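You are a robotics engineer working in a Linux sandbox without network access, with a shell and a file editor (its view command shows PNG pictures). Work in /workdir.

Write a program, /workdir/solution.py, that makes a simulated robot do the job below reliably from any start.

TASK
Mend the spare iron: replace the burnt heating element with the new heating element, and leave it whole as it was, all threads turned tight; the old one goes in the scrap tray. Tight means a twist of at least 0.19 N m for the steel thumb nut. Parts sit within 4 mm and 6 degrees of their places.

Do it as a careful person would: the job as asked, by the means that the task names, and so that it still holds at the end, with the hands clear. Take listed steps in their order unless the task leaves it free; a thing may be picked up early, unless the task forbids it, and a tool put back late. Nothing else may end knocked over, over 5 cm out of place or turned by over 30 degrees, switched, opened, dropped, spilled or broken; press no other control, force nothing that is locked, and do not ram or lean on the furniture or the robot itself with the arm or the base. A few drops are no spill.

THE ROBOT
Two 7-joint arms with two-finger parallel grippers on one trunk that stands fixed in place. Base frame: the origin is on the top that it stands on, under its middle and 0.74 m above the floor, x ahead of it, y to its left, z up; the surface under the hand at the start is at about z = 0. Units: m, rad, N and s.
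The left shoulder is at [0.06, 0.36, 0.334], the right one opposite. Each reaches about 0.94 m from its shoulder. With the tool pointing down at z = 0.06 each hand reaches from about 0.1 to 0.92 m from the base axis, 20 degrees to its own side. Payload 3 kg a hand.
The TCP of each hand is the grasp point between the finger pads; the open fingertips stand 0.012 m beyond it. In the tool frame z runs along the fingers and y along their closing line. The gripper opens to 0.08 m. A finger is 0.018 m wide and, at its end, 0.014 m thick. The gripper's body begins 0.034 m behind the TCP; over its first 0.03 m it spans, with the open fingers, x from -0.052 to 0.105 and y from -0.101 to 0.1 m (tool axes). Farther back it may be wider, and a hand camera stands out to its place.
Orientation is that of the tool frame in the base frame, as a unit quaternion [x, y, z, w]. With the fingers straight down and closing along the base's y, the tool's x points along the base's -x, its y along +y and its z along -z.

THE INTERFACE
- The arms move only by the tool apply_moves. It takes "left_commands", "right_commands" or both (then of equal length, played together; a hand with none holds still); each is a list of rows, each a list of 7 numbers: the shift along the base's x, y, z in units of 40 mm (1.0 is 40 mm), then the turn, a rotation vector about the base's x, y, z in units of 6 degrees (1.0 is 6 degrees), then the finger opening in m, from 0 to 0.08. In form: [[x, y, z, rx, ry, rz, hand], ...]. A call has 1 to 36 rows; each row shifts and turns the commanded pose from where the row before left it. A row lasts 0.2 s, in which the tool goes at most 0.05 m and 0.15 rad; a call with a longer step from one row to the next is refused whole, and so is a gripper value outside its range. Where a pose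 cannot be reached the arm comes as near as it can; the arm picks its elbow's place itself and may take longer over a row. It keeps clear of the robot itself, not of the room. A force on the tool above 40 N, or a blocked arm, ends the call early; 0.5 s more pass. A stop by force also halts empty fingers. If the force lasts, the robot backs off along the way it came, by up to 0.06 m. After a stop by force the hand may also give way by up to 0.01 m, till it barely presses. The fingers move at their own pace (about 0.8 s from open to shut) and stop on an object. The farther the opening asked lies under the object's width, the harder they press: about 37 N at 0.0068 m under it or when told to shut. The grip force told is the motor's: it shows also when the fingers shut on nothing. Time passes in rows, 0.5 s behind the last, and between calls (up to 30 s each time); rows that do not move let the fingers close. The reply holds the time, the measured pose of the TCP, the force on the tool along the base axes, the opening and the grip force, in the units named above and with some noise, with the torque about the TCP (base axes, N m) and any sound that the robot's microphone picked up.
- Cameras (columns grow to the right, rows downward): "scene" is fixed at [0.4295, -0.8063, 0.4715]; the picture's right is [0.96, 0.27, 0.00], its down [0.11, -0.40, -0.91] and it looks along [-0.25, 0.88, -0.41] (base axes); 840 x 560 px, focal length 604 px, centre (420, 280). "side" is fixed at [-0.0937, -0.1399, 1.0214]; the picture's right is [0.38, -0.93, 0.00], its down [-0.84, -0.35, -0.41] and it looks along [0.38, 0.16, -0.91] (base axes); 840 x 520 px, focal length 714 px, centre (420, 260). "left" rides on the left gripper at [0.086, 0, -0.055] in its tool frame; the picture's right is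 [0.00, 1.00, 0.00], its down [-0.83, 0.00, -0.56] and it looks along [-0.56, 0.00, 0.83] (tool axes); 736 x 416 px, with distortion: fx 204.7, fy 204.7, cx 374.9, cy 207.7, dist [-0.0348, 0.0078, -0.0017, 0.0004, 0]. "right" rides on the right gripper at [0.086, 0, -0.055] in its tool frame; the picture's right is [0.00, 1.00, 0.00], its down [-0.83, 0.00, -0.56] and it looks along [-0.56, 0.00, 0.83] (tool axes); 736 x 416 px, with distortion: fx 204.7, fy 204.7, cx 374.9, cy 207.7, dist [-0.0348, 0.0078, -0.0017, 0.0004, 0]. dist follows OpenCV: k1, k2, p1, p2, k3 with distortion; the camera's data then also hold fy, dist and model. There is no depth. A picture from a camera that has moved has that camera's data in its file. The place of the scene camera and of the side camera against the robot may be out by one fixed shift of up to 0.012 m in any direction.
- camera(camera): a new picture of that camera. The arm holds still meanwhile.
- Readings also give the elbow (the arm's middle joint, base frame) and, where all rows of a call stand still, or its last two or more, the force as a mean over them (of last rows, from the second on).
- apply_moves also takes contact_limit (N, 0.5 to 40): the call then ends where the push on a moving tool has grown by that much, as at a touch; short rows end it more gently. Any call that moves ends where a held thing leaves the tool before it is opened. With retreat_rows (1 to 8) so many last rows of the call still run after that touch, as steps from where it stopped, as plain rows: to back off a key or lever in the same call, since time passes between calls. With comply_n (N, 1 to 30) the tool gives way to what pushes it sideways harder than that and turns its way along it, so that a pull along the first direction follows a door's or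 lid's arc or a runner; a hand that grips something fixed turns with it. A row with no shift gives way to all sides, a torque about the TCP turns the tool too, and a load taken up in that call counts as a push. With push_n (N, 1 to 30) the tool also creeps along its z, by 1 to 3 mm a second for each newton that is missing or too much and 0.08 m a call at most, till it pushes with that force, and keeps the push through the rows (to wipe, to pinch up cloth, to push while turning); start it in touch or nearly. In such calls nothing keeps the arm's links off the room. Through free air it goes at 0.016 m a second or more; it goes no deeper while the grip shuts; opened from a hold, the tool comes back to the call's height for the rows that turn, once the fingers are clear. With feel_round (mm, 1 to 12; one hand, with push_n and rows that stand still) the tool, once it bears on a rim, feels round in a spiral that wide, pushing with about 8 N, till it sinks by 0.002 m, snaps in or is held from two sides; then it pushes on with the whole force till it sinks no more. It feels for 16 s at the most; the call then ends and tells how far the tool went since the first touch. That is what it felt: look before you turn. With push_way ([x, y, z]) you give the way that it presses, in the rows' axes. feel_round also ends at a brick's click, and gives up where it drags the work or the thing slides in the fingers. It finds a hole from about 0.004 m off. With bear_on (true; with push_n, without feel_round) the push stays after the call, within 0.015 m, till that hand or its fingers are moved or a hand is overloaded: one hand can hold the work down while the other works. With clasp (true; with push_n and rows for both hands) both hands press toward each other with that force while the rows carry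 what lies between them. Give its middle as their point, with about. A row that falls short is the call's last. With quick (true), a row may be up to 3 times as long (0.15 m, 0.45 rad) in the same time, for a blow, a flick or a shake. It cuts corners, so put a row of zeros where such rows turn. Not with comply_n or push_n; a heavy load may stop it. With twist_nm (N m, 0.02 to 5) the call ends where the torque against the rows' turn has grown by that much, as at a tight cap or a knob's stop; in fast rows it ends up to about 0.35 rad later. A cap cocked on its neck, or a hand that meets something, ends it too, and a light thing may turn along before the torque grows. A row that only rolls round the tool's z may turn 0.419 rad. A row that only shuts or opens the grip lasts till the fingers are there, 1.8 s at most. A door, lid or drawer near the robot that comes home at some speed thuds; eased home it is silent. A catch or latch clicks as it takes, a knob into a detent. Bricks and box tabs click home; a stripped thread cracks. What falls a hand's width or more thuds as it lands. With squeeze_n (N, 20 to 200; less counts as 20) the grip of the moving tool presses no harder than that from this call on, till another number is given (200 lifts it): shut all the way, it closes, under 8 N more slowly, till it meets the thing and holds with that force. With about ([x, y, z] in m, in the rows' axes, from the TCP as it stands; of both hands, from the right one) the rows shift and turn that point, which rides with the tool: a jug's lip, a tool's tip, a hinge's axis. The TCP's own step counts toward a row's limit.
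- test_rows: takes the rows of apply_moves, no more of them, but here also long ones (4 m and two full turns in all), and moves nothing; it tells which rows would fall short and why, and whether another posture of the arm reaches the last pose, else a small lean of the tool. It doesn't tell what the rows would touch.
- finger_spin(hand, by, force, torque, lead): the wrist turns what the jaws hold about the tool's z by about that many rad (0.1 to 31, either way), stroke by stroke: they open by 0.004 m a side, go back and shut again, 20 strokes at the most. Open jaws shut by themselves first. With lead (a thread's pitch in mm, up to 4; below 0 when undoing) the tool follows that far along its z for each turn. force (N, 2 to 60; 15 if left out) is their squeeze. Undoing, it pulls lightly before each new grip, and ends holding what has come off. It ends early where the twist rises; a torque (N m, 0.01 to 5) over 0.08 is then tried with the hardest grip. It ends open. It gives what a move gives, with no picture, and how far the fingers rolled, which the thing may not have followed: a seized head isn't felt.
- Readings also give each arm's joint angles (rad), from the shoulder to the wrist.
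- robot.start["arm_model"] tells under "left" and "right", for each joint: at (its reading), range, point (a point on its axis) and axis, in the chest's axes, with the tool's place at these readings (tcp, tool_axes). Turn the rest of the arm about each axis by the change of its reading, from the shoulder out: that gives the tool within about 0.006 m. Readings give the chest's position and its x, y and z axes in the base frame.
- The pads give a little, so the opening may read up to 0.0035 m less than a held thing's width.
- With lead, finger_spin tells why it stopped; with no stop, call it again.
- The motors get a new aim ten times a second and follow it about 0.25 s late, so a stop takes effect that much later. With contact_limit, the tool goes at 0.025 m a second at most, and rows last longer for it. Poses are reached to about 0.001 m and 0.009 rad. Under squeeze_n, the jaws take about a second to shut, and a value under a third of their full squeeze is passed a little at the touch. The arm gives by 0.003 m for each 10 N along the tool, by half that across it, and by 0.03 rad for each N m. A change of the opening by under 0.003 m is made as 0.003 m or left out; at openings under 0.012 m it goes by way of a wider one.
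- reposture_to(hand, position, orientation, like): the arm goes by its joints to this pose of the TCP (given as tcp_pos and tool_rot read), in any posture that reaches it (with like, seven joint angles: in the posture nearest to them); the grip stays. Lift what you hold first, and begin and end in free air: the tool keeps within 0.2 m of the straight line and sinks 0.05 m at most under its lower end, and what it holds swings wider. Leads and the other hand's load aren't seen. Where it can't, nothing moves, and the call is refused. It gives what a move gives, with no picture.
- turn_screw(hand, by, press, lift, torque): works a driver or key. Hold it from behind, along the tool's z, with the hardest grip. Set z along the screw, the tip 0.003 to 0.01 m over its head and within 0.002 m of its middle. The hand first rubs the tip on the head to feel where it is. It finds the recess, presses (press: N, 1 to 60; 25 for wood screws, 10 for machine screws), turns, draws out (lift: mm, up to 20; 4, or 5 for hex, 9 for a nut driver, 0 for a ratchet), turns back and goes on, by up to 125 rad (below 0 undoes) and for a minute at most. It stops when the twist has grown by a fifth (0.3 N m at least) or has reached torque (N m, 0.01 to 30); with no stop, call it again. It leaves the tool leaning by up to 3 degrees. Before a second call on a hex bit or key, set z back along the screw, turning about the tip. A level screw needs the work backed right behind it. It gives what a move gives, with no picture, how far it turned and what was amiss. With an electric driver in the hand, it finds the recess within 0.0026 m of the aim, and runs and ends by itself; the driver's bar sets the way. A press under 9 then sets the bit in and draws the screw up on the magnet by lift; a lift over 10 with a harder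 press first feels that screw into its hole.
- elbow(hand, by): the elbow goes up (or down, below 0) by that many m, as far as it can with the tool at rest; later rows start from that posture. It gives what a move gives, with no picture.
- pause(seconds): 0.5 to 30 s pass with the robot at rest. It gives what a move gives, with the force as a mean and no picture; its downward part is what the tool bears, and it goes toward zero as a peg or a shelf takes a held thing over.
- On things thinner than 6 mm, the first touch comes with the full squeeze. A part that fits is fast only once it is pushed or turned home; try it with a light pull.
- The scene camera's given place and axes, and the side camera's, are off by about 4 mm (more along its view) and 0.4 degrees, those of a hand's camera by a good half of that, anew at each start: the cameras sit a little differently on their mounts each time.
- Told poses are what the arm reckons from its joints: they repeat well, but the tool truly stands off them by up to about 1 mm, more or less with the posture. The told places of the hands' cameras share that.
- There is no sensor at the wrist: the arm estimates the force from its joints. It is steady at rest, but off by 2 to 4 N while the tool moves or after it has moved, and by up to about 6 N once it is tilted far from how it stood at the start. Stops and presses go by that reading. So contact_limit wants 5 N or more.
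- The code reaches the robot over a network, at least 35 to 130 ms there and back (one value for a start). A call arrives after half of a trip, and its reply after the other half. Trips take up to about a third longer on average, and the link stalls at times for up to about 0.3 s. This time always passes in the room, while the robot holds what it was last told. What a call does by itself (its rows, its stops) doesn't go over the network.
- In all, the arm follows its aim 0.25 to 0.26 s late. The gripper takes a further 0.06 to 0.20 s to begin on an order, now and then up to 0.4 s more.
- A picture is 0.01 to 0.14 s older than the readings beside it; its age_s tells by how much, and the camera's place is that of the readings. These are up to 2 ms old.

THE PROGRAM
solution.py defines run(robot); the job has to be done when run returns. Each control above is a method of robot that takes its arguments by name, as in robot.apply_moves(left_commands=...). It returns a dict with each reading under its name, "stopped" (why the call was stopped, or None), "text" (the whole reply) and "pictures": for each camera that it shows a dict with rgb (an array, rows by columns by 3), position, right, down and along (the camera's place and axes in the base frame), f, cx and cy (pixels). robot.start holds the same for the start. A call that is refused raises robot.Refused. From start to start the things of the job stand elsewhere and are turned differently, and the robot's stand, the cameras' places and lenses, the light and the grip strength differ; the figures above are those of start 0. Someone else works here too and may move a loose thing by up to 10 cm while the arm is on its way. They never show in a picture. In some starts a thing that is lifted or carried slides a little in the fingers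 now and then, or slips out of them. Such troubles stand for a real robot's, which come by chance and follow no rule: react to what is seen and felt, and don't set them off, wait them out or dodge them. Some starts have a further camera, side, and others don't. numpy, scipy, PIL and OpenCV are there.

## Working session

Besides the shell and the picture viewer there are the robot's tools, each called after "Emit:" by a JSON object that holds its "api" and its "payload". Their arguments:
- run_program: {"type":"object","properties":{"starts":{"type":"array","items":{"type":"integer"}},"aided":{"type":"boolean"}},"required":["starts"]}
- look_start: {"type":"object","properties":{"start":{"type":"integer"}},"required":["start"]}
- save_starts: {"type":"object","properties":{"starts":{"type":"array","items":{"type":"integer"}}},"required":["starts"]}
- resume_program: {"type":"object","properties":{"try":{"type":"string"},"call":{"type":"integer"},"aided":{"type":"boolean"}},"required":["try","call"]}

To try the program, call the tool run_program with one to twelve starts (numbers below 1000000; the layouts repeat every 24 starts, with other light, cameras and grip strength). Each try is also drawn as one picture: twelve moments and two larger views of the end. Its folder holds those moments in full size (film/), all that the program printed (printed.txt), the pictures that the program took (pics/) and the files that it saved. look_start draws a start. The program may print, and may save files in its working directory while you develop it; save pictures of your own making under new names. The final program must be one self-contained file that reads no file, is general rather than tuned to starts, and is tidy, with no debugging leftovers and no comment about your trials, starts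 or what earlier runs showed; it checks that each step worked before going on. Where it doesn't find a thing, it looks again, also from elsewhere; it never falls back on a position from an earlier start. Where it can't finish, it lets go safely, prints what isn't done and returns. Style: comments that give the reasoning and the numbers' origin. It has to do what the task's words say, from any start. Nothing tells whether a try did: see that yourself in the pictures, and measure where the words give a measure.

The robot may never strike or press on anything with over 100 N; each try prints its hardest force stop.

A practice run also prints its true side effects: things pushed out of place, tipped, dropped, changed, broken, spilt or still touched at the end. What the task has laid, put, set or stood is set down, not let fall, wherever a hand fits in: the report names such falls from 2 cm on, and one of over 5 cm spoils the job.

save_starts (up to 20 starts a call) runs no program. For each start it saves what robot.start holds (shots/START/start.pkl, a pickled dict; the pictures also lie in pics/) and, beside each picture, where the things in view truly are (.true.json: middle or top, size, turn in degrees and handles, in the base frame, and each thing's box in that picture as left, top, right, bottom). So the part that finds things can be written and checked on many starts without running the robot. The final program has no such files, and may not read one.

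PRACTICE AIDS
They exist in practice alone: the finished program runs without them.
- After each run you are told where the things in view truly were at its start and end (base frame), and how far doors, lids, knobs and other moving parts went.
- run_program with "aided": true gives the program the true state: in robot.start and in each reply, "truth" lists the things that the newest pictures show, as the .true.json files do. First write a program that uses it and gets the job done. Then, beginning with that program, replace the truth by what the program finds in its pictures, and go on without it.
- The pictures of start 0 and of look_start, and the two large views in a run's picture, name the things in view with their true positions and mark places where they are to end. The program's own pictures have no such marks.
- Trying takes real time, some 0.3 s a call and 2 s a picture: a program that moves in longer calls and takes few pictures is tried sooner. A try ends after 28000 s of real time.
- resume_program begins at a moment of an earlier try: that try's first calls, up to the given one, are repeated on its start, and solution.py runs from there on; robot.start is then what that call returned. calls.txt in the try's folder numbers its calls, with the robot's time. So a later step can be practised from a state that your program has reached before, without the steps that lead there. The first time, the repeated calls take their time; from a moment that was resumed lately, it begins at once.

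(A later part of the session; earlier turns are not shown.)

```bash
cd /workdir && cat src/e_arm.py src/f_bench.py
```

```text
# ---------------------------------------------------------------------------
# The arms.
# ---------------------------------------------------------------------------

DOWN = turn(y=180)           # fingers down, closing along y, camera toward the robot
# A wall shelf overhangs the bench, out of all the hand cameras' sight. These
# are its two lower front corners (x, z) with the robot standing at its nearest.
SHELF = ((0.223, 0.714), (0.243, 0.694))
# Left to itself the elbow rides high, into that shelf. So it is kept swung
# inward: most when the arm points ahead, less when it points across, where
# the camera mast is near. These are bearings of the wrist and their swings.
SWINGS = ((-65, -35, -10), (25, 33, 48))
HEADROOM = 0.085             # the forearm's radius of 0.06, and 0.025 to spare
# Joint angles of either arm in such a posture, with the wrist straight ahead.
AHEAD = np.array([-1.5, -0.55, 1.5, 2.4, 0.75, 0.9, 0.0])


def roll_of(change):
    """The share of a change of pose that is a turn about z, in rad."""
    return np.arctan2(change[1, 0] - change[0, 1], change[0, 0] + change[1, 1])


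def between(start, end, roll=0.0, stride=0.03):
    """Poses along a straight line, a row apart. Of the two ways round the
    tool's z, it takes the one nearer to roll."""
    change = inverse(start) @ end
    roll += (roll_of(change) - roll + np.pi) % (2 * np.pi) - np.pi
    lean = rotvec_of(change @ pose_of(rotvec=-roll * UP))
    way = end[:3, 3] - start[:3, 3]
    count = int(max(np.linalg.norm(way) / stride, (abs(roll) + np.linalg.norm(lean)) / 0.14)) + 1
    return [pose_of(k * way) @ start @ pose_of(rotvec=k * lean) @ pose_of(rotvec=k * roll * UP)
            for k in np.arange(1, count + 1) / count]


class Chain:
    """An arm's joints, to foresee which poses it can take."""

    def __init__(self, model, chest):
        self.at = np.array(model["at"])
        self.low, self.high = np.array(model["range"]).T
        self.low[[3, 5]] = 0.5, 0.25     # a straighter elbow or wrist leaves the arm's motion ill defined
        self.points, self.axes = np.array(model["point"]) + chest, unit(np.array(model["axis"]))
        self.skew = np.cross(np.eye(3), self.axes[:, None])
        self.tool = pose_of(np.add(model["tcp"], chest), rotvec_of(np.array(model["tool_axes"]).T))
        self.side = np.sign(self.points[1, 1])

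    def place(self, angles):
        """The tool's pose, and each joint's point and axis."""
        change = (angles - self.at)[:, None, None]
        turns = np.tile(np.eye(4), (7, 1, 1))
        turns[:, :3, :3] += np.sin(change) * self.skew + (1 - np.cos(change)) * self.skew @ self.skew
        turns[:, :3, 3] = self.points - dot(turns[:, :3, :3], self.points[:, None])
        for k in range(1, 7):
            turns[k] = turns[k - 1] @ turns[k]
        points = dot(turns[:, :3, :3], self.points[:, None]) + turns[:, :3, 3]
        return turns[6] @ self.tool, points, dot(turns[:, :3, :3], self.axes[:, None])

    def swing(self, points):
        """How far the elbow is swung inward and how far it should be, in
        degrees, and the way in which it would have to go."""
        line, upper = unit(points[4] - points[1]), points[3] - points[1]
        inward = unit(np.array([line[1], -line[0], 0])) * self.side
        top = unit(UP - line[2] * line)
        wanted = np.interp(np.degrees(np.arctan2(line[1] * self.side, line[0])), *SWINGS)
        way = np.cos(np.radians(wanted)) * inward - np.sin(np.radians(wanted)) * top
        return np.degrees(np.arctan2(upper @ inward, upper @ top)), wanted, way

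    def posture(self, pose, angles=None, swung=True):
        """The joint angles for a pose, or None: with the elbow swung as it
        should be, or else as the robot finds them, by the least change. Given
        the angles of a pose nearby, the wrist rolls on from them."""
        fresh = angles is None
        if fresh:
            angles = AHEAD.copy()
            x, y = (pose[:3, 3] - self.points[1])[:2]
            angles[0] -= self.side * np.arctan2(y, x)
            angles[6] -= self.side * roll_of(inverse(self.place(angles)[0]) @ pose)
        for _ in range(25):
            tool, points, axes = self.place(angles)
            way = self.swing(points)[2] * swung
            gap = np.append(pose_gap(tool, pose), way @ (points[1] - points[3]))
            if np.abs(gap).max() < 0.001:
                middle = (self.low[6] + self.high[6]) / 2
                return angles - np.eye(7)[6] * fresh * 2 * np.pi * round((angles[6] - middle) / (2 * np.pi))
            moves = np.cross(axes[:, None], [tool[:3, 3], points[3]] - points[:, None])
            rates = np.column_stack([moves[:, 0], axes, moves[:, 1] @ way * (np.arange(7) < 3)])
            step = rates @ np.linalg.solve(rates.T @ rates + 1e-5 * np.eye(7), gap)
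            angles = angles + step * min(1, 0.5 / np.abs(step).max())
        return None

    def room(self, angles):
        """How far each joint is from its limits, and the arm from its headroom."""
        _, points, axes = self.place(angles)
        links = np.vstack([points[4] + np.linspace(0, 0.31, 8)[:, None] * axes[4] * self.side,     # forearm
                           points[3] + np.linspace(-0.06, 0.06, 3)[:, None] * axes[3]])            # elbow
        shelf = min(np.hypot((x - links[:, 0]).clip(0), (z - links[:, 2]).clip(0)).min() for x, z in SHELF)
        return np.append(np.minimum(angles - self.low, self.high - angles), shelf - HEADROOM)

    def can_follow(self, path, spare):
        """Whether each joint keeps spare rad from its limits along a path, and
        the arm clear of the shelf. A tight start may be left, but not kept."""
        angles, least = None, None
        for pose in path:
            angles = self.posture(pose, angles)
            if angles is None:
                return False
            room = self.room(angles) - np.append(np.full(7, spare), 0.005)
            least = np.minimum(room - 0.01, 0) if least is None else least
            if np.any(room < least):
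                return False
        return room.min() >= 0

    def stretch(self, angles, path):
        """How many rows of a path pass before the elbow has drifted too far."""
        for count, pose in enumerate(path):
            angles = self.posture(pose, angles, swung=False)
            if angles is None or self.room(angles).min() < 0:
                return count
            swing, wanted, _ = self.swing(self.place(angles)[1])
            if not 12 < swing < wanted + 18:
                return count
        return len(path)


@functools.lru_cache(maxsize=None)
def hand_shape(millimetres, in_view=False):
    return solid(*gripper(millimetres / 1000)[3 if in_view else 0:])


class Astray(Trouble):
    """A thing is not where it was thought to be, and has to be looked for."""

    def __init__(self, thing, sign):
        super().__init__(f"the {thing.name} {sign}")
        self.thing = thing


class Arm:
    """One arm with its camera. readings are shared: each reply tells of both."""

    def __init__(self, robot, side, readings):
        self.robot, self.side, self.readings = robot, side, readings
        self.chain = Chain(robot.start["arm_model"][side], np.array(robot.start["chest position"]))
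        self.mount, self.calibrated = np.zeros(6), False
        self.opening = self.read("gripper_width")
        # The part in the fingers, the same as a thing in the tool frame, and its grip.
        self.part = self.load = self.grip = None

    def read(self, name):
        return self.readings[f"{self.side}_{name}"]

    @property
    def pose(self):
        return pose_of(self.read("tcp_pos"), Rotation.from_quat(self.read("tool_rot")).as_rotvec())

    @property
    def angles(self):
        return np.array(self.read("joint angles"))

    def hand(self, pose, opening=None, in_view=False):
        opening = self.read("gripper_width") if opening is None else opening
        return Thing(hand_shape(round(1000 * opening), in_view), pose)

    def call(self, control, **arguments):
        """Gives a control to the robot; tells why it stopped, if it did."""
        try:
            reply = getattr(self.robot, control)(**arguments)
        except self.robot.Refused as refusal:
            raise Trouble(f"the {self.side} arm refused to move: {refusal}") from None
        self.readings.update(reply)
        if self.part:
            # The pads give by up to 3.5 mm; any narrower, and they are empty.
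            if self.read("gripper_width") < self.grip.width - 0.005:
                raise Astray(self.forget(), "is not in the fingers")
            self.part.pose = self.pose @ self.load.pose
        return reply["stopped"] or ""

    def view(self, picture=None):
        picture = picture or self.robot.camera(camera=self.side)["pictures"][self.side]
        return View(picture, self.mount, self.hand(self.pose, in_view=True))

    def forget(self):
        part, self.part, self.load, self.grip = self.part, None, None, None
        return part

    def play(self, path, rest=2, **options):
        """Runs through the poses and lets the arm settle; tells why it stopped."""
        units = np.repeat([0.04, np.radians(6)], 3)
        steps = [pose_gap(a, b) / units for a, b in zip([self.pose] + path, path)] + [np.zeros(6)] * rest
        rows = [step.tolist() + [self.opening] for step in steps]
        return self.call("apply_moves", **{f"{self.side}_commands": rows}, **options)

    def reposture(self, pose, angles):
        self.call("reposture_to", hand=self.side, position=pose[:3, 3].tolist(),
                  orientation=Rotation.from_matrix(pose[:3, :3]).as_quat().tolist(), like=angles.tolist())

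    def set_elbow(self):
        """Swings the elbow back if it has drifted."""
        points = self.chain.place(self.angles)[1]
        swing, wanted, _ = self.chain.swing(points)
        angles = self.chain.posture(self.pose)
        if abs(swing - wanted) > 4 and angles is not None:
            if swing > 3:
                self.call("elbow", hand=self.side, by=self.chain.place(angles)[1][3, 2] - points[3, 2])
            elif self.pose[2, 3] > 0.18:
                # Lowering it would swing it outward. This way needs free air.
                self.reposture(self.pose, angles)

    def follow(self, path):
        """A move through free air, halting wherever the elbow has to be set."""
        while path:
            count = self.chain.stretch(self.angles, path[:24])
            if count < min(len(path), 5):
                self.set_elbow()
                count = max(self.chain.stretch(self.angles, path[:24]), 3)
            piece, path = path[:count], path[count:]
            stopped = self.play(piece, rest=0 if path else 2)
            if stopped or np.abs(pose_gap(self.pose, piece[-1]) / np.repeat([0.008, 0.06], 3)).max() > 1:
                raise Trouble(f"the {self.side} hand did not get to {piece[-1][:3, 3].round(3)} {stopped}")

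    def move(self, goal, stride=0.03):
        self.follow(between(self.pose, goal, stride=stride))

    def feel(self, goal, stride=0.005, limit=6):
        """A slow straight move that ends at a touch; tells whether it did.
        The force estimate is off by up to 4 N in motion, hence 6 N."""
        return bool(self.play(between(self.pose, goal, stride=stride)[:34], contact_limit=limit))

    def jaws(self, opening):
        self.opening = opening
        self.play([], rest=4, squeeze_n=200)


# ---------------------------------------------------------------------------
# The bench: what stands where, and ways for the hand between those things.
# ---------------------------------------------------------------------------

# The workplace round the repair mat, in the base's axes: the bench's ends,
# the wall behind it, and the laundry tub and cloth dish at its right end.
BENCH_X, BENCH_Y = (-0.39, 0.41), (-0.6, 0.6)
ROOM = solid(box((0.41, 0.5), (-0.8, 0.8), (0.0, 0.5)),
             box((0.01, 0.3), (-0.595, -0.395), (0.0, 0.085)),
             box((0.03, 0.28), (-0.58, -0.41), (0.0, 0.145)),
             box((-0.15, 0.02), (-0.62, -0.42), (0.0, 0.06)))
# The feet and shoulders of the robot's arms, and its camera mast, in the base frame.
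FEET = solid(*(drum(0.06, y, zs, radius) for y in (-0.36, 0.36)
               for zs, radius in (((0.0, 0.25), 0.088), ((0.25, 0.42), 0.135))),
             box((-0.08, 0.085), (-0.05, 0.05), (0.0, 0.1)), drum(0, 0, (0.0, 0.5), 0.03))


def clearance(thing, obstacles, enough=0.04):
    """How near a thing comes to any of the obstacles, up to enough."""
    probes, middle = carry(thing.pose, thing.shape.probes), thing.middle
    for other in obstacles:
        if other.distance(middle) < thing.shape.radius + enough:
            enough = min(enough, other.distance(probes).min())
            if other.shape.radius < 0.2:     # a stud can pass between the probes of the hand
                enough = min(enough, thing.distance(carry(other.pose, other.shape.probes)).min())
    return enough


def route(arm, start, goal, obstacles, opening=None, load=None):
    """A path from start to goal: up, across and down, in a bow if need be; or None."""

    def room(pose):
        moving = [arm.hand(pose, opening)] + ([Thing(load.shape, pose @ load.pose)] if load else [])
        return min(clearance(thing, obstacles, 0.015) for thing in moving)

    ends = [arm.chain.posture(pose) for pose in (start, goal)]
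    if ends[0] is None or not arm.chain.can_follow([goal], 0.02):
        return None
    # The wrist's joint can't go all the way round, so it sets the way of the roll.
    roll = arm.chain.side * (ends[0][6] - ends[1][6])
    # Straight up and down, the hand is sure to a millimetre. Going across, it
    # cuts corners, so it gets 12 mm wherever there is that much.
    least = min(room(start), 0.003) - 0.001
    a, b = start[:3, 3], goal[:3, 3]
    side = unit(np.cross(UP, b - a))
    bows = (0.0, 0.06, -0.06, 0.12, -0.12) if np.linalg.norm((b - a)[:2]) > 0.1 else (0.0,)
    heights = sorted({max(a[2], b[2], z) for z in (0.0, 0.1, 0.14, 0.18, 0.22, 0.26)})
    for margin, height in itertools.product((0.012, 0.005), heights):
        first, last = at_height(start, height), at_height(goal, height)
        up, down = (between(p, q) if p[2, 3] != q[2, 3] else [] for p, q in ((start, first), (last, goal)))
        if min(room(first), room(last)) < margin or any(room(pose) < least for pose in up + down):
            continue
        straight = between(first, last, roll, stride=0.025)
        share = np.arange(1, len(straight) + 1) / len(straight)
        for bow in bows:
            across = [pose_of(side * bow * np.sin(np.pi * k)) @ pose for k, pose in zip(share, straight)]
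            # A row at rest keeps each corner sharp.
            path = up + up[-1:] + across + across[-1:] * bool(down) + down
            if all(room(pose) >= margin for pose in across) and arm.chain.can_follow([start] + path, 0.02):
                return path
    return None


def parking_places(parts, obstacles, taken, origin):
    """A place for each part on the free left end of the bench, clear of the
    room that is taken by the hand later on. The biggest part chooses first."""
    spots = np.array([(x, y, 0) for x in np.arange(0.0, 0.4, 0.015) for y in np.arange(0.15, 0.6, 0.015)]) + origin
    # With the tool down, the left arm works well this far from its shoulder.
    spots = spots[np.abs(np.linalg.norm(spots[:, :2] - (0.06, 0.36), axis=1) - 0.525) < 0.2]
    places = {}
    for part in parts:
        best, grip = (-1.0, None), part.grips[0]
        hand = hand_shape(round(1000 * grip.opening))
        for yaw in part.parking_yaws:
            pose = turn(z=yaw) @ part.upright
            points = carry(pose, part.shape.probes[::2]) + spots[:, None]
            room = np.min([other.distance(points).min(axis=1) for other in obstacles + taken], axis=0)
            # The bench's edge gets more room: what falls there is lost.
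            room = np.minimum(room, origin[1] + BENCH_Y[1] - points[..., 1].max(axis=1) - 0.02)
            good = np.argsort(-room)[:120]
            points = carry(pose @ grip.pose, hand.probes[::3]) + spots[good, None]
            room = np.minimum(room[good], np.min([other.distance(points).min(axis=1) for other in obstacles], axis=0))
            worth = room.clip(None, 0.028) - 0.02 * np.linalg.norm(spots[good] - origin, axis=1)
            if worth.max() > best[0]:
                best = (worth.max(), pose_of(spots[good[worth.argmax()]]) @ pose, room[worth.argmax()])
        if best[2] < 0.005:
            raise Trouble(f"there is no room to lay the {part.name} aside")
        places[part.name] = best[1]
        taken = taken + [Thing(solid(part.shape.probes), best[1]), Thing(hand, best[1] @ grip.pose)]
    return places


class Grip:
    """A tool pose in a part's own frame, and the part's width between the fingers."""

    def __init__(self, pose, width):
        self.pose, self.width, self.opening = pose, width, min(width + 0.018, 0.08)


class Part(Thing):
    """A thing of the job. grips: the best first; makeshifts: grips that only
    serve to lay it better; seat: its pose in the iron; entry: how far over its
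    seat it first meets the sole or the studs."""

    def __init__(self, name, shape, slack=FLAT, grips=(), makeshifts=(), seat=np.eye(4), entry=0.0, parking_yaws=(0,)):
        super().__init__(shape, None, slack)
        self.name, self.grips, self.makeshifts = name, list(grips), list(makeshifts)
        self.seat, self.entry, self.parking_yaws = seat, entry, parking_yaws
        self.upright = self.lying(np.eye(4))

    def lying(self, attitude):
        """The pose that lays it on the bench so, with its middle over the origin."""
        x, y, _ = carry(attitude, self.shape.middle)
        return shift(-x, -y, -carry(attitude, self.shape.vertices)[:, 2].min()) @ attitude


def make_parts():
    # The fingers reach 14 mm beyond the TCP, so each grip takes the top 12 to
    # 24 mm of the part and stays clear of what lies under it.
    grips = [Grip(shift(z=0.141) @ turn(z=yaw) @ DOWN, 0.0245) for yaw in (0, -90, 90, 180, -45, 45)]
    nuts = [Part(f"{end} nut", NUT, FLAT * [1, 1, 1, 1, 1, 1e-3], grips, seat=shift(y=y), entry=0.015,
                 parking_yaws=range(-135, 46, 45)) for end, y in zip(("rear", "front"), STUDS)]
    grips = [Grip(shift(0, 0.009, 0.114) @ turn(z=yaw) @ DOWN, 0.030) for yaw in (-90, 90)]
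    handle = Part("handle", HANDLE, FLAT, grips, entry=0.089, parking_yaws=range(-30, 151, 30))
    # The studs stand higher than the hand's body and camera while it holds the
    # knob. Turned 35 degrees off their line, it lets both pass beside it.
    grips = [Grip(shift(0, 0.009, 0.068) @ turn(z=yaw) @ DOWN, 0.031) for yaw in (-55, -125, 55, 125)]
    cover = Part("cover", COVER, FLAT, grips, entry=0.092, parking_yaws=range(-75, 121, 15))
    # The block lies only 30 mm behind the rear stud. Taken near one end, with
    # the hand leaning out that way, it lets the stud pass beside the body.
    grips = [Grip(shift(side * 0.02, 0.0876, 0.046) @ turn(y=side * lean) @ turn(z=90 - 90 * side * way) @ DOWN, 0.0146)
             for way in (1, -1) for lean in (22, 32) for side in (1, -1)]
    # Where that hand has no room, the block can be taken upright, across or
    # by its ends, or the tube by one leg.
    makeshifts = [Grip(shift(0, 0.0876, 0.044) @ turn(z=yaw) @ DOWN, 0.0146) for yaw in (0, 180)]
    makeshifts += [Grip(shift(0, 0.0876, 0.046) @ turn(x=lean) @ turn(z=yaw) @ DOWN, 0.0684)
                   for lean in (0, 20, -20) for yaw in (-90, 90)]
    makeshifts += [Grip(shift(x, y, 0.0335) @ turn(z=yaw) @ DOWN, 0.009)
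                   for y in (0.045, 0.012) for x in (-0.032, 0.032) for yaw in (-90, 90)]
    # An element may lie aslant, with one end on the spare part board.
    aslant = np.r_[0.05, 0.05, 0.004, np.radians([4, 4, 20])]
    elements = [Part(f"{age} element", ELEMENT, aslant, grips, makeshifts, entry=0.012) for age in ("burnt", "new")]
    return nuts, handle, cover, *elements
```

```bash
cd /workdir && cat src/g_job.py; cat dev/wrap.py dev/build.sh
```

```text
# ---------------------------------------------------------------------------
# The job.
# ---------------------------------------------------------------------------

# An arm that is not needed waits folded at its own side, the elbow behind it.
RESTING = np.array([-0.5, -0.8, -0.55, 2.75, -0.4, 1.15, 0.0])
# Where an arm takes up its work, high over the bench.
READY = {"left": shift(0.3, 0.0, 0.27) @ DOWN, "right": shift(0.33, -0.14, 0.27) @ DOWN}
SURE = 0.35        # the match from which a thing counts as seen; true fits give 0.6 to 0.95
THREAD = 0.006     # a nut takes the thread this far over its seat; the pitch is 1 mm
# What can slide between the pads, in the tool's axes: along and about x, y and z.
IN_HAND = np.r_[0.004, 0.0005, 0.004, np.radians([1.5, 8, 3])]


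def misfit(part, pose):
    """How far any point of a part is from where it would be at a pose."""
    # A nut is round, so only its axis counts.
    points = np.outer((0.122, 0.147), UP) if part.shape is NUT else part.shape.probes
    return np.linalg.norm(carry(part.pose, points) - carry(pose, points), axis=1).max()


class Job:
    def __init__(self, robot):
        self.start, readings = robot.start, dict(robot.start)
        self.left, self.right = (Arm(robot, side, readings) for side in ("left", "right"))
        self.arm = None       # only one arm is over the bench at a time
        self.nuts, self.handle, self.cover, self.burnt, self.new = make_parts()
        self.parts = [*self.nuts, self.handle, self.cover, self.burnt, self.new]
        self.mat, self.sole = Part("mat", MAT), Part("sole", SOLE)
        self.tray, self.leaflet = Part("scrap tray", TRAY), Part("leaflet", LEAFLET)
        self.bench = Thing(ROOM, None)

    def things(self, *apart):
        """All that is known to stand in the way, of the hand or of its sight."""
        # The tray is drawn solid, so it has to be left out for what lies in it.
        apart += (self.tray,) * (self.burnt in apart)
        things = [self.bench, self.mat, self.sole, self.tray, self.leaflet, *self.parts]
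        return [Thing(FEET, np.eye(4))] + [t for t in things if t.pose is not None and t not in apart]

    def seated(self):
        return [p for p in self.parts if p.pose is not None and misfit(p, self.sole.pose @ p.seat) < 0.008]

    # -- Moving about --------------------------------------------------------

    def way_to(self, goal):
        arm = self.arm
        return route(arm, arm.pose, goal, self.things(arm.part), load=arm.load)

    def travel(self, *goals):
        """Goes to the first of the goals that the hand can get to."""
        path = next(filter(None, map(self.way_to, goals)), None)
        if not path:
            raise Trouble(f"the {self.arm.side} hand has no clear way to {goals[0][:3, 3].round(3)}")
        self.arm.follow(path)

    def wake(self, arm):
        """Sends the other arm to rest and brings this one over the bench."""
        if arm is self.arm:
            return
        if self.arm:
            self.travel(READY[self.arm.side])
        other = self.right if arm is self.left else self.left
        other.reposture(other.chain.place(RESTING)[0], RESTING)
        arm.reposture(READY[arm.side], arm.chain.posture(READY[arm.side]))
        self.arm = arm
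        if not arm.calibrated and self.sole.pose is not None:
            self.calibrate()

    # -- Looking -------------------------------------------------------------

    def outlooks(self, point):
        """Pictures of a point: first from where the hand is, then from all round."""
        yield self.arm.view()
        for yaw in (0, -70, 70, -140, 140):
            for back in (0.0, 0.08, 0.16):
                path = self.way_to(shift(*point[:2], 0.24) @ turn(z=yaw) @ shift(x=-back) @ DOWN)
                if path:
                    self.arm.follow(path)
                    yield self.arm.view()
                    break

    def find(self, thing, span, most=180, earlier=()):
        """Looks for a thing within span and most degrees of its pose."""
        guesses = spun(thing, most)
        for view in self.outlooks(thing.middle):
            found = search([*earlier, view], guesses, span, self.things(thing))
            if found.match > SURE + 0.1:
                thing.pose = found.pose
                return
        raise Trouble(f"the {thing.name} is nowhere to be seen")

    def track(self, thing, views):
        """Refits a thing to the views. The newest has to bear it out alone."""
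        others = self.things(thing)
        check = Thing(thing.shape, thing.pose, thing.slack)
        fit(views[-1:], [check], others)
        if check.seen < 40:
            return
        if check.match < SURE or misfit(thing, check.pose) > 0.01:
            raise Astray(thing, "is not where it was")
        thing.pose = check.pose
        if len(views) > 1:
            fit(views, [thing], others, reaches=(3, 2, 2))

    def round_views(self, yaws):
        """Pictures of the iron from several sides, from just over the nuts."""
        views = []
        for yaw in yaws:
            self.travel(*(shift(*self.sole.pose[:2, 3], 0.19) @ shift(*aside) @ turn(z=yaw * self.arm.chain.side) @ DOWN
                          for aside in ((0, 0), (0.02, 0.05), (0.03, 0.09), (-0.04, 0))))
            views.append(self.arm.view())
        return views

    def calibrate(self):
        """Turning the hand over the iron tells the camera's error on its mount
        from the iron's place: the first turns with the hand, the second stays."""
        views = self.round_views((0, -90, -180))
        seated = self.seated()
        iron = [self.mat, self.sole] + [p for p in seated if p is not self.burnt]
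        on_mat = [inverse(self.mat.pose) @ thing.pose for thing in iron]
        fit(views, [self.mat], self.things(self.mat), reaches=(12, 9, 6, 4, 3), mount=True)
        for thing, pose in zip(iron, on_mat):
            thing.pose = self.mat.pose @ pose
        fit(views, iron, reaches=(4, 3, 2, 2), mount=True)
        if self.mat.match < 0.5:
            raise Trouble(f"the {self.arm.side} camera's pictures of the mat don't agree")
        self.arm.calibrated = True

    def survey(self):
        first = self.left.view(self.start["pictures"]["left"])
        # Back and down first: that takes the forearms away from the shelf.
        for arm in (self.left, self.right):
            x, y, _ = arm.pose[:3, 3]
            arm.play(between(arm.pose, shift(max(x - 0.08, 0.36), y, 0.29) @ DOWN))
        self.wake(self.left)
        self.mat.pose = shift(0.3, -0.05)
        self.find(self.mat, 0.18, 90)
        # The mat looks the same both ways round; the cover's outline does not.
        view = self.arm.view()
        ways = [Thing(COVER, self.mat.pose @ turn(z=yaw), FLAT) for yaw in (0, 180)]
        for way in ways:
            fit([view], [way], [Thing(HANDLE, way.pose)])
        self.mat.pose = self.mat.pose @ turn(z=0 if ways[0].match > ways[1].match else 180)
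        for thing in (self.sole, *self.nuts, self.handle, self.cover, self.burnt):
            thing.pose = self.mat.pose @ thing.seat
        self.bench.pose = pose_of(self.mat.pose[:3, 3])
        self.calibrate()
        self.burnt.pose = self.sole.pose
        self.travel(self.bench.pose @ shift(z=0.26) @ DOWN)
        # The leaflet stands behind the mat, the tray to its left, the spare to its right.
        self.leaflet.pose = self.bench.pose @ shift(x=0.28)
        self.find(self.leaflet, 0.18, 15, [first])
        self.tray.pose = self.bench.pose @ shift(0.05, 0.3)
        self.find(self.tray, 0.15, 90)
        self.travel(shift(0.33, self.bench.pose[1, 3] - 0.17, 0.22) @ turn(z=-30) @ DOWN)
        self.new.pose = self.bench.pose @ shift(0.05, -0.26, 0.008) @ self.new.upright
        self.find(self.new, 0.16)

    def recover(self, thing):
        """Backs off and finds a thing that has gone astray."""
        arm = self.arm
        if not arm.part:
            arm.jaws(min(arm.read("gripper_width") + 0.018, 0.08))
        arm.move(at_height(arm.pose, max(arm.pose[2, 3], 0.2)), stride=0.015)
        if thing in self.parts:
            thing.pose = shift(*thing.middle[:2], 0.002) @ turn(z=yaw_of(thing.pose)) @ thing.upright
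        self.find(thing, 0.15)

    # -- Planning ------------------------------------------------------------

    def above(self, part, pose):
        """The pose, straight up from this one, from which a part can go sideways."""
        on_iron = np.linalg.norm((carry(pose, part.shape.middle) - self.sole.middle)[:2]) < 0.07
        rise = max(STUD_TOP + 0.018 - carry(pose, part.shape.vertices)[:, 2].min(), 0.03) if on_iron else 0.05
        return shift(z=rise) @ pose

    def workable(self, arm, part, pose, grip, ease):
        """Whether the open hand can go down to a part at a pose. With ease 1
        it needs 7 mm of room and 0.17 rad to the joints' limits; with 0, 2 mm."""
        low, high = pose @ grip.pose, self.above(part, pose) @ grip.pose
        path, room = [high] + between(high, low, stride=0.02), 0.002 + 0.005 * ease
        hands = [arm.hand(step, grip.opening) for step in path[::-1]]
        return (carry(low, hands[0].shape.vertices)[:, 2].min() > 0.0005
                and all(arm.chain.can_follow([step], 0.02 + 0.15 * ease) for step in (low, high))
                and all(clearance(hand, self.things(part), room) >= room for hand in hands))

    def choose(self, arm, part, start, grip, goals, ease):
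        """The first of the goals to which a part in this grip can be carried."""
        load = Thing(part.shape, inverse(grip.pose))
        for base, seat in goals:
            pose = base.pose @ seat
            if self.workable(arm, part, pose, grip, ease) and route(
                    arm, start, self.above(part, pose) @ grip.pose, self.things(part), grip.width, load):
                return base, seat
        return None

    def stopovers(self, part):
        """Places where a part that lies awkwardly can be laid to be taken anew."""
        if part.shape is not ELEMENT:
            return []
        seats = [shift(x, -0.255) @ turn(z=yaw) @ part.upright for yaw in (0, 30, -30) for x in (0.06, 0.02, 0.1)]
        return [(self.bench, seat) for seat in seats if misfit(part, self.bench.pose @ seat) > 0.02
                and clearance(Thing(part.shape, self.bench.pose @ seat), self.things(part)) > 0.01]

    def plan(self, part, goals):
        """An arm and a grip with which a part can be both taken and put."""
        for places, grips in ((goals, part.grips), (self.stopovers(part), part.grips + part.makeshifts)):
            for ease in (1, 0):
                for arm in (self.left, self.right):
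                    start = arm.pose if arm is self.arm else READY[arm.side]
                    for grip in grips:
                        high = self.above(part, part.pose) @ grip.pose
                        if (self.workable(arm, part, part.pose, grip, ease)
                                and self.choose(arm, part, high, grip, places, ease)
                                and route(arm, start, high, self.things(), grip.opening)):
                            return arm, grip
        raise Trouble(f"neither hand can take the {part.name} where it lies")

    # -- Taking and putting --------------------------------------------------

    def reach_round(self, part, grip):
        """Brings the open fingers round a part, looking at each stage of the way."""
        arm = self.arm
        arm.jaws(grip.opening)
        self.travel(shift(z=0.05) @ part.pose @ grip.pose)
        views = [arm.view()]
        self.track(part, views)
        arm.move(shift(z=0.03) @ part.pose @ grip.pose)
        if arm.feel(part.pose @ grip.pose):
            raise Astray(part, "is in the fingers' way")
        self.track(part, views + [arm.view()])
        if np.linalg.norm(pose_gap(arm.pose, part.pose @ grip.pose)[:3]) > 0.0005:
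            arm.play([part.pose @ grip.pose])

    def lift(self, part, grip):
        """Shuts the fingers on a part and lifts it clear."""
        arm = self.arm
        arm.part, arm.grip, arm.load = part, grip, Thing(part.shape, inverse(grip.pose))
        arm.jaws(0.0)
        arm.move(self.above(part, part.pose) @ grip.pose, stride=0.012)
        self.weigh()

    def weigh(self):
        """Looks at how the part sits in the fingers; gives the picture."""
        arm = self.arm
        view = arm.view()
        load = Thing(arm.load.shape, arm.load.pose, IN_HAND, np.zeros(3))
        fit([view.from_tool()], [load])
        if load.match < SURE + 0.1:
            # It has slid, along the pads or about the line between them.
            turned = [Thing(load.shape, turn(y=angle) @ arm.load.pose, IN_HAND, np.zeros(3))
                      for angle in sorted(range(-40, 41, 4), key=abs)]
            load = search([view.from_tool()], turned, 0.02, plane=np.eye(3)[::2])
        if load.match < SURE:
            raise Trouble(f"the {arm.part.name} can't be made out in the fingers")
        arm.load = load
        arm.part.pose = arm.pose @ load.pose
        return view

    def lower(self, base, seat):
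        """Lowers the held part, by feel, from over its seat; tells whether it got there."""
        arm, part = self.arm, self.arm.part
        home = base.pose @ seat @ inverse(arm.load.pose)
        if base is not self.sole:
            # An element may come to rest on the spare part board, 8 mm high.
            arm.feel(shift(z=0.012) @ home)
            arm.feel(shift(z=-0.003) @ home, 0.003)
            return arm.pose[2, 3] - home[2, 3] < (0.011 if part.shape is ELEMENT else 0.004)
        entry = part.entry - seat[2, 3]
        if arm.feel(shift(z=entry + 0.005) @ home):
            return False
        if arm.feel(shift(z=entry - 0.006) @ home, 0.0015) and part.shape is not ELEMENT:
            # It stands on a stud's end: feel round for the bore.
            arm.play([], rest=4, push_n=8, feel_round=3, push_way=[0, 0, -1])
            if arm.pose[2, 3] - home[2, 3] > entry - 0.004:
                return False
        # The bores rub on the studs with a few newtons, so a firmer push is allowed.
        for _ in range(3):
            if arm.pose[2, 3] - home[2, 3] > 0.0015:
                arm.feel(at_height(arm.pose, home[2, 3] - 0.001), 0.004, limit=14)
        return arm.pose[2, 3] - home[2, 3] < 0.0025

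    def put(self, goals):
        """Carries the held part to one of its goals, and lets go once it rests there."""
        arm, part = self.arm, self.arm.part
        grip = Grip(inverse(arm.load.pose), arm.grip.width)
        direct = goals if arm.grip in part.grips else []
        choices = (self.choose(arm, part, arm.pose, grip, places, ease)
                   for places in (direct, self.stopovers(part)) for ease in (1, 0))
        base, seat = next(filter(None, choices), (None, None))
        if base is None:
            raise Trouble(f"the {part.name} can't be set down as it sits in the fingers")
        self.travel(self.above(part, base.pose @ seat) @ grip.pose)
        view = self.weigh()
        if base is not self.bench:
            self.track(base, [view])
        high = self.above(part, base.pose @ seat) @ inverse(arm.load.pose)
        arm.move(high)
        if not self.lower(base, seat):
            arm.move(at_height(arm.pose, high[2, 3]), stride=0.012)
            self.weigh()
            return
        self.weigh()
        arm.forget()
        arm.jaws(grip.opening)
        arm.move(shift(z=0.04) @ arm.pose)
        if base is not self.bench or part.shape is not ELEMENT:
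            part.pose = base.pose @ seat
        self.track(part, [arm.view()])

    def bring(self, part, goals, near):
        """Gets a part to within near of one of its goals: seats on a base."""
        for _ in range(12):
            try:
                if self.arm.part:
                    self.put(goals)
                elif min(misfit(part, base.pose @ seat) for base, seat in goals) < near:
                    return
                else:
                    arm, grip = self.plan(part, goals)
                    self.wake(arm)
                    self.reach_round(part, grip)
                    self.lift(part, grip)
            except Astray as astray:
                self.recover(astray.thing)
        raise Trouble(f"the {part.name} does not go where it belongs")

    # -- The steps -----------------------------------------------------------

    def unscrew(self, nut, goals):
        arm, grip = self.plan(nut, goals)
        self.wake(arm)
        self.reach_round(nut, grip)
        for _ in range(6):
            if "come off" in arm.call("finger_spin", hand=arm.side, by=-25, lead=-1, torque=0.6):
                nut.pose = arm.pose @ inverse(grip.pose)
                try:
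                    self.lift(nut, grip)
                except Astray:
                    self.recover(nut)
                return
        raise Trouble(f"the {nut.name} does not come off")

    def tighten(self, nut):
        arm = self.arm
        self.reach_round(nut, Grip(inverse(nut.pose) @ shift(*nut.middle[:2], nut.pose[2, 3] + 0.141) @ DOWN, 0.0245))
        for _ in range(5):
            if "twist" in arm.call("finger_spin", hand=arm.side, by=31, lead=1, torque=0.25):
                break
        arm.jaws(0.0425)
        arm.move(shift(z=0.04) @ arm.pose)
        nut.pose = self.sole.pose @ nut.seat
        self.track(nut, [arm.view()])

    def locate_sole(self):
        self.wake(self.left)
        self.track(self.sole, self.round_views((-90, 0)))

    def mend(self):
        self.survey()
        aside = [self.cover, self.handle, *self.nuts[::-1]]
        # The tray leaves an element 25 mm to spare on every side.
        scrap = [(self.tray, turn(z=yaw) @ shift(x, y, 0.004) @ self.burnt.upright)
                 for yaw in (0, 180) for x in (0, -0.012, 0.012) for y in (0, -0.012, 0.012)]
        over_tray = self.left.hand(self.tray.pose @ scrap[0][1] @ self.burnt.grips[0].pose)
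        places = parking_places(aside, self.things(*aside), [over_tray], self.bench.pose[:3, 3])
        parked = {part: [(self.bench, inverse(self.bench.pose) @ places[part.name])] for part in aside}
        for part in aside[::-1]:
            if part in self.nuts:
                self.unscrew(part, parked[part])
            self.bring(part, parked[part], 0.015)
        self.bring(self.burnt, scrap, 0.015)
        for part in (self.new, self.cover, self.handle):
            self.locate_sole()
            self.bring(part, [(self.sole, part.seat)], 0.004)
        for nut in self.nuts[::-1]:
            self.locate_sole()
            self.bring(nut, [(self.sole, shift(z=THREAD) @ nut.seat @ turn(z=yaw)) for yaw in (0, -90, 90, 180)], 0.003)
            self.tighten(nut)
        self.travel(READY[self.arm.side])


def run(robot):
    try:
        Job(robot).mend()
    except Trouble as trouble:
        print(f"Not done: {trouble}")


# ======================= development wrapper ===============================
import pickle, time, sys, traceback
NAMES = {'rear nut': 'steel thumb nut', 'front nut': 'steel thumb nut', 'handle': 'iron handle', 'cover': 'iron cover',
         'burnt element': 'burnt heating element', 'new element': 'heating element', 'sole': 'spare iron sole',
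         'mat': 'repair mat', 'scrap tray': 'scrap tray', 'leaflet': 'spare iron leaflet'}
STD = ('hardest', 'stops so', 't:', 'left_', 'right_', 'chest', 'left joints', 'right joints', 'truth', 'taken', 'stopped')


class Logged:
    def __init__(s, robot, keep=True):
        s.r, s.start, s.Refused, s.log, s.truth, s.t, s.keep = robot, robot.start, robot.Refused, [], [], 0, keep
        s.pics = 0

    def __getattr__(s, name):
        def call(**k):
            r = getattr(s.r, name)(**k)
            c = {a: b for a, b in r.items() if a != 'pictures'}
            if r.get('pictures'):
                c['pictures'] = {h: {a: b for a, b in p.items() if a != 'rgb'} for h, p in r['pictures'].items()}
                s.pics += 1
            s.log.append((name, k, c))
            s.truth = r.get('truth', s.truth) if r.get('pictures') else s.truth
            s.t = r.get('t', s.t)
            ex = [l for l in r['text'].split('\n') if l and not l.startswith(STD)]
            if r['stopped'] or ex or name not in ('apply_moves', 'camera'):
                h = k.get('hand') or ('left' if 'left_commands' in k else 'right')
                say(f"   {name} {({a: b for a, b in k.items() if 'commands' not in a})} p={r.get(h + '_tcp_pos')} F={r.get(h + '_contact_force')} w={r.get(h + '_gripper_width')} STOP={(r['stopped'] or '')[:70]} {' | '.join(ex)[:200]}")
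            return r
        return call

    def save(s):
        if s.keep:
            pickle.dump((s.start, s.log, STATES), open('log.pkl', 'wb'))


ROBOT = JOB = None
STATES = []
CPU0 = time.process_time()


def say(text):
    print(f"[{len(ROBOT.log)} p{ROBOT.pics} {ROBOT.t:.0f}s] {text}", flush=True)


def vs_truth(part, pose=None):
    pose = part.pose if pose is None else pose
    mid = carry(pose, part.shape.middle)
    c = [t for t in ROBOT.truth if t['name'] == NAMES.get(part.name)]
    text = f"at {np.round(mid * 1000, 1).tolist()} yaw {yaw_of(pose):.1f} tilt {tilt_of(pose):.1f}"
    if c:
        t = min(c, key=lambda t: np.linalg.norm(t['centre'] - mid))
        text += f" ERR {np.round((mid - t['centre']) * 1000, 1).tolist()}"
        if part.shape is not NUT:
            text += f" {(yaw_of(pose) - t['yaw'] - 90 + 180) % 360 - 180:.1f}"
        text += f" Ttilt {t['tilt']}" if t['tilt'] else ''
    return text


def state():
    j = JOB
    return dict(call=len(ROBOT.log), mounts=[(a.mount.tolist(), a.calibrated, a.opening) for a in (j.left, j.right)],
                poses=[None if t.pose is None else t.pose.tolist() for t in (j.bench, j.mat, j.sole, j.tray, j.leaflet, *j.parts)])


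def hook(owner, name, before=None, after=None):
    get = owner.get if isinstance(owner, dict) else lambda n: getattr(owner, n, None)
    plain = get(name)
    if plain is None:
        return

    def wrapped(*a, **k):
        if before:
            before(*a, **k)
        t0 = time.process_time()
        try:
            out = plain(*a, **k)
        except Trouble as e:
            if not getattr(e, 'told', 0):
                e.told = 1
                say(f"!! {name}: {type(e).__name__} {e}")
            raise
        if after:
            after(out, time.process_time() - t0, *a, **k)
        return out
    if isinstance(owner, dict):
        owner[name] = wrapped
    else:
        setattr(owner, name, wrapped)


FITS = []
G = globals()
hook(G, 'fit', after=lambda o, dt, v, th, *a, **k: FITS.append((v, [(t.shape, t.pose, t.match, t.seen) for t in th])) or FITS.__delitem__(slice(0, -20)))
hook(G, 'search', after=lambda o, dt, v, g, span, *a, **k: say(f"   search span {span} n {len(g)} cpu {dt:.1f} match {o.match:.2f} seen {o.seen:.0f} at {np.round(o.middle * 1000).tolist()} yaw {yaw_of(o.pose):.0f} tilt {tilt_of(o.pose):.0f}"))
hook(Job, 'find', after=lambda o, dt, j, arm, t, *a, **k: say(f"found {t.name} {vs_truth(t)}"))


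def last_single():
    for v, th in FITS[::-1]:
        if len(v) == 1:
            return f"m {th[0][2]:.2f} s {th[0][3]:.0f}"


hook(Job, 'track', after=lambda o, dt, j, t, v, *a, **k: say(f"  track {t.name} n{len(v)} {last_single()} {vs_truth(t)}"))
hook(Job, 'weigh', after=lambda o, dt, j, arm, *a, **k: arm.part and say(f"  weigh {arm.part.name} m {arm.load.match:.2f} s {arm.load.seen:.0f} w {arm.read('gripper_width')} slid {slid(arm)} {vs_truth(arm.part)}"))


def slid(arm):
    d = min((arm.load.pose @ g for g in arm.part.grips), key=lambda d: np.linalg.norm(rotvec_of(d)) + np.linalg.norm(d[:3, 3]))
    return f"{np.round(d[:3, 3] * 1000, 1).tolist()} {np.round(np.degrees(rotvec_of(d)), 1).tolist()}"


hook(Job, 'calibrate', after=lambda o, dt, j, arm: say(f"calibrated {arm.side} {np.round(arm.mount[:3] * 1000, 1)} {np.round(np.degrees(arm.mount[3:]), 2)} " + ' '.join(f"{t.name} {t.match:.2f}" for t in (j.mat, j.sole, *j.parts)) + ' mat ' + vs_truth(j.mat) + ' sole ' + vs_truth(j.sole)))
hook(Job, 'plan', after=lambda o, dt, j, part, *a, **k: say(f"plan {part.name} cpu {dt:.1f} {o[0].side} grip {[i for i, g in enumerate(part.grips) if g is o[1]]}"))
for _name in ('unscrew', 'tighten', 'bring', 'locate_sole'):
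    def _before(j, *a, _name=_name, **k):
        STATES.append((_name, getattr(a[0], 'name', '') if a else '', state()))
        say(f"== {_name} {getattr(a[0], 'name', '') if a else ''} cpu {time.process_time() - CPU0:.0f}")
        ROBOT.save()
    hook(Job, _name, before=_before)
hook(Job, '__init__', after=lambda o, dt, j, r: G.__setitem__('JOB', j))
plain_run = run


def run(robot, keep=True):
    global ROBOT
    ROBOT = Logged(robot, keep)
    t0 = time.time()
    try:
        plain_run(ROBOT)
    except Exception:
        traceback.print_exc(file=sys.stdout)
    say(f"END last fit {FITS and [(round(m, 2), round(s)) for _, _, m, s in FITS[-1][1]]} cpu {time.process_time() - CPU0:.0f} real {time.time() - t0:.0f}")
    ROBOT.save()
# dev/build.sh final | dev [extra.py]
cd /workdir
cat src/[a-z]_*.py > solution.py
if [ "$1" = dev ]; then cat dev/wrap.py $2 >> solution.py; fi
python3 -m py_compile solution.py && wc -l solution.py
```

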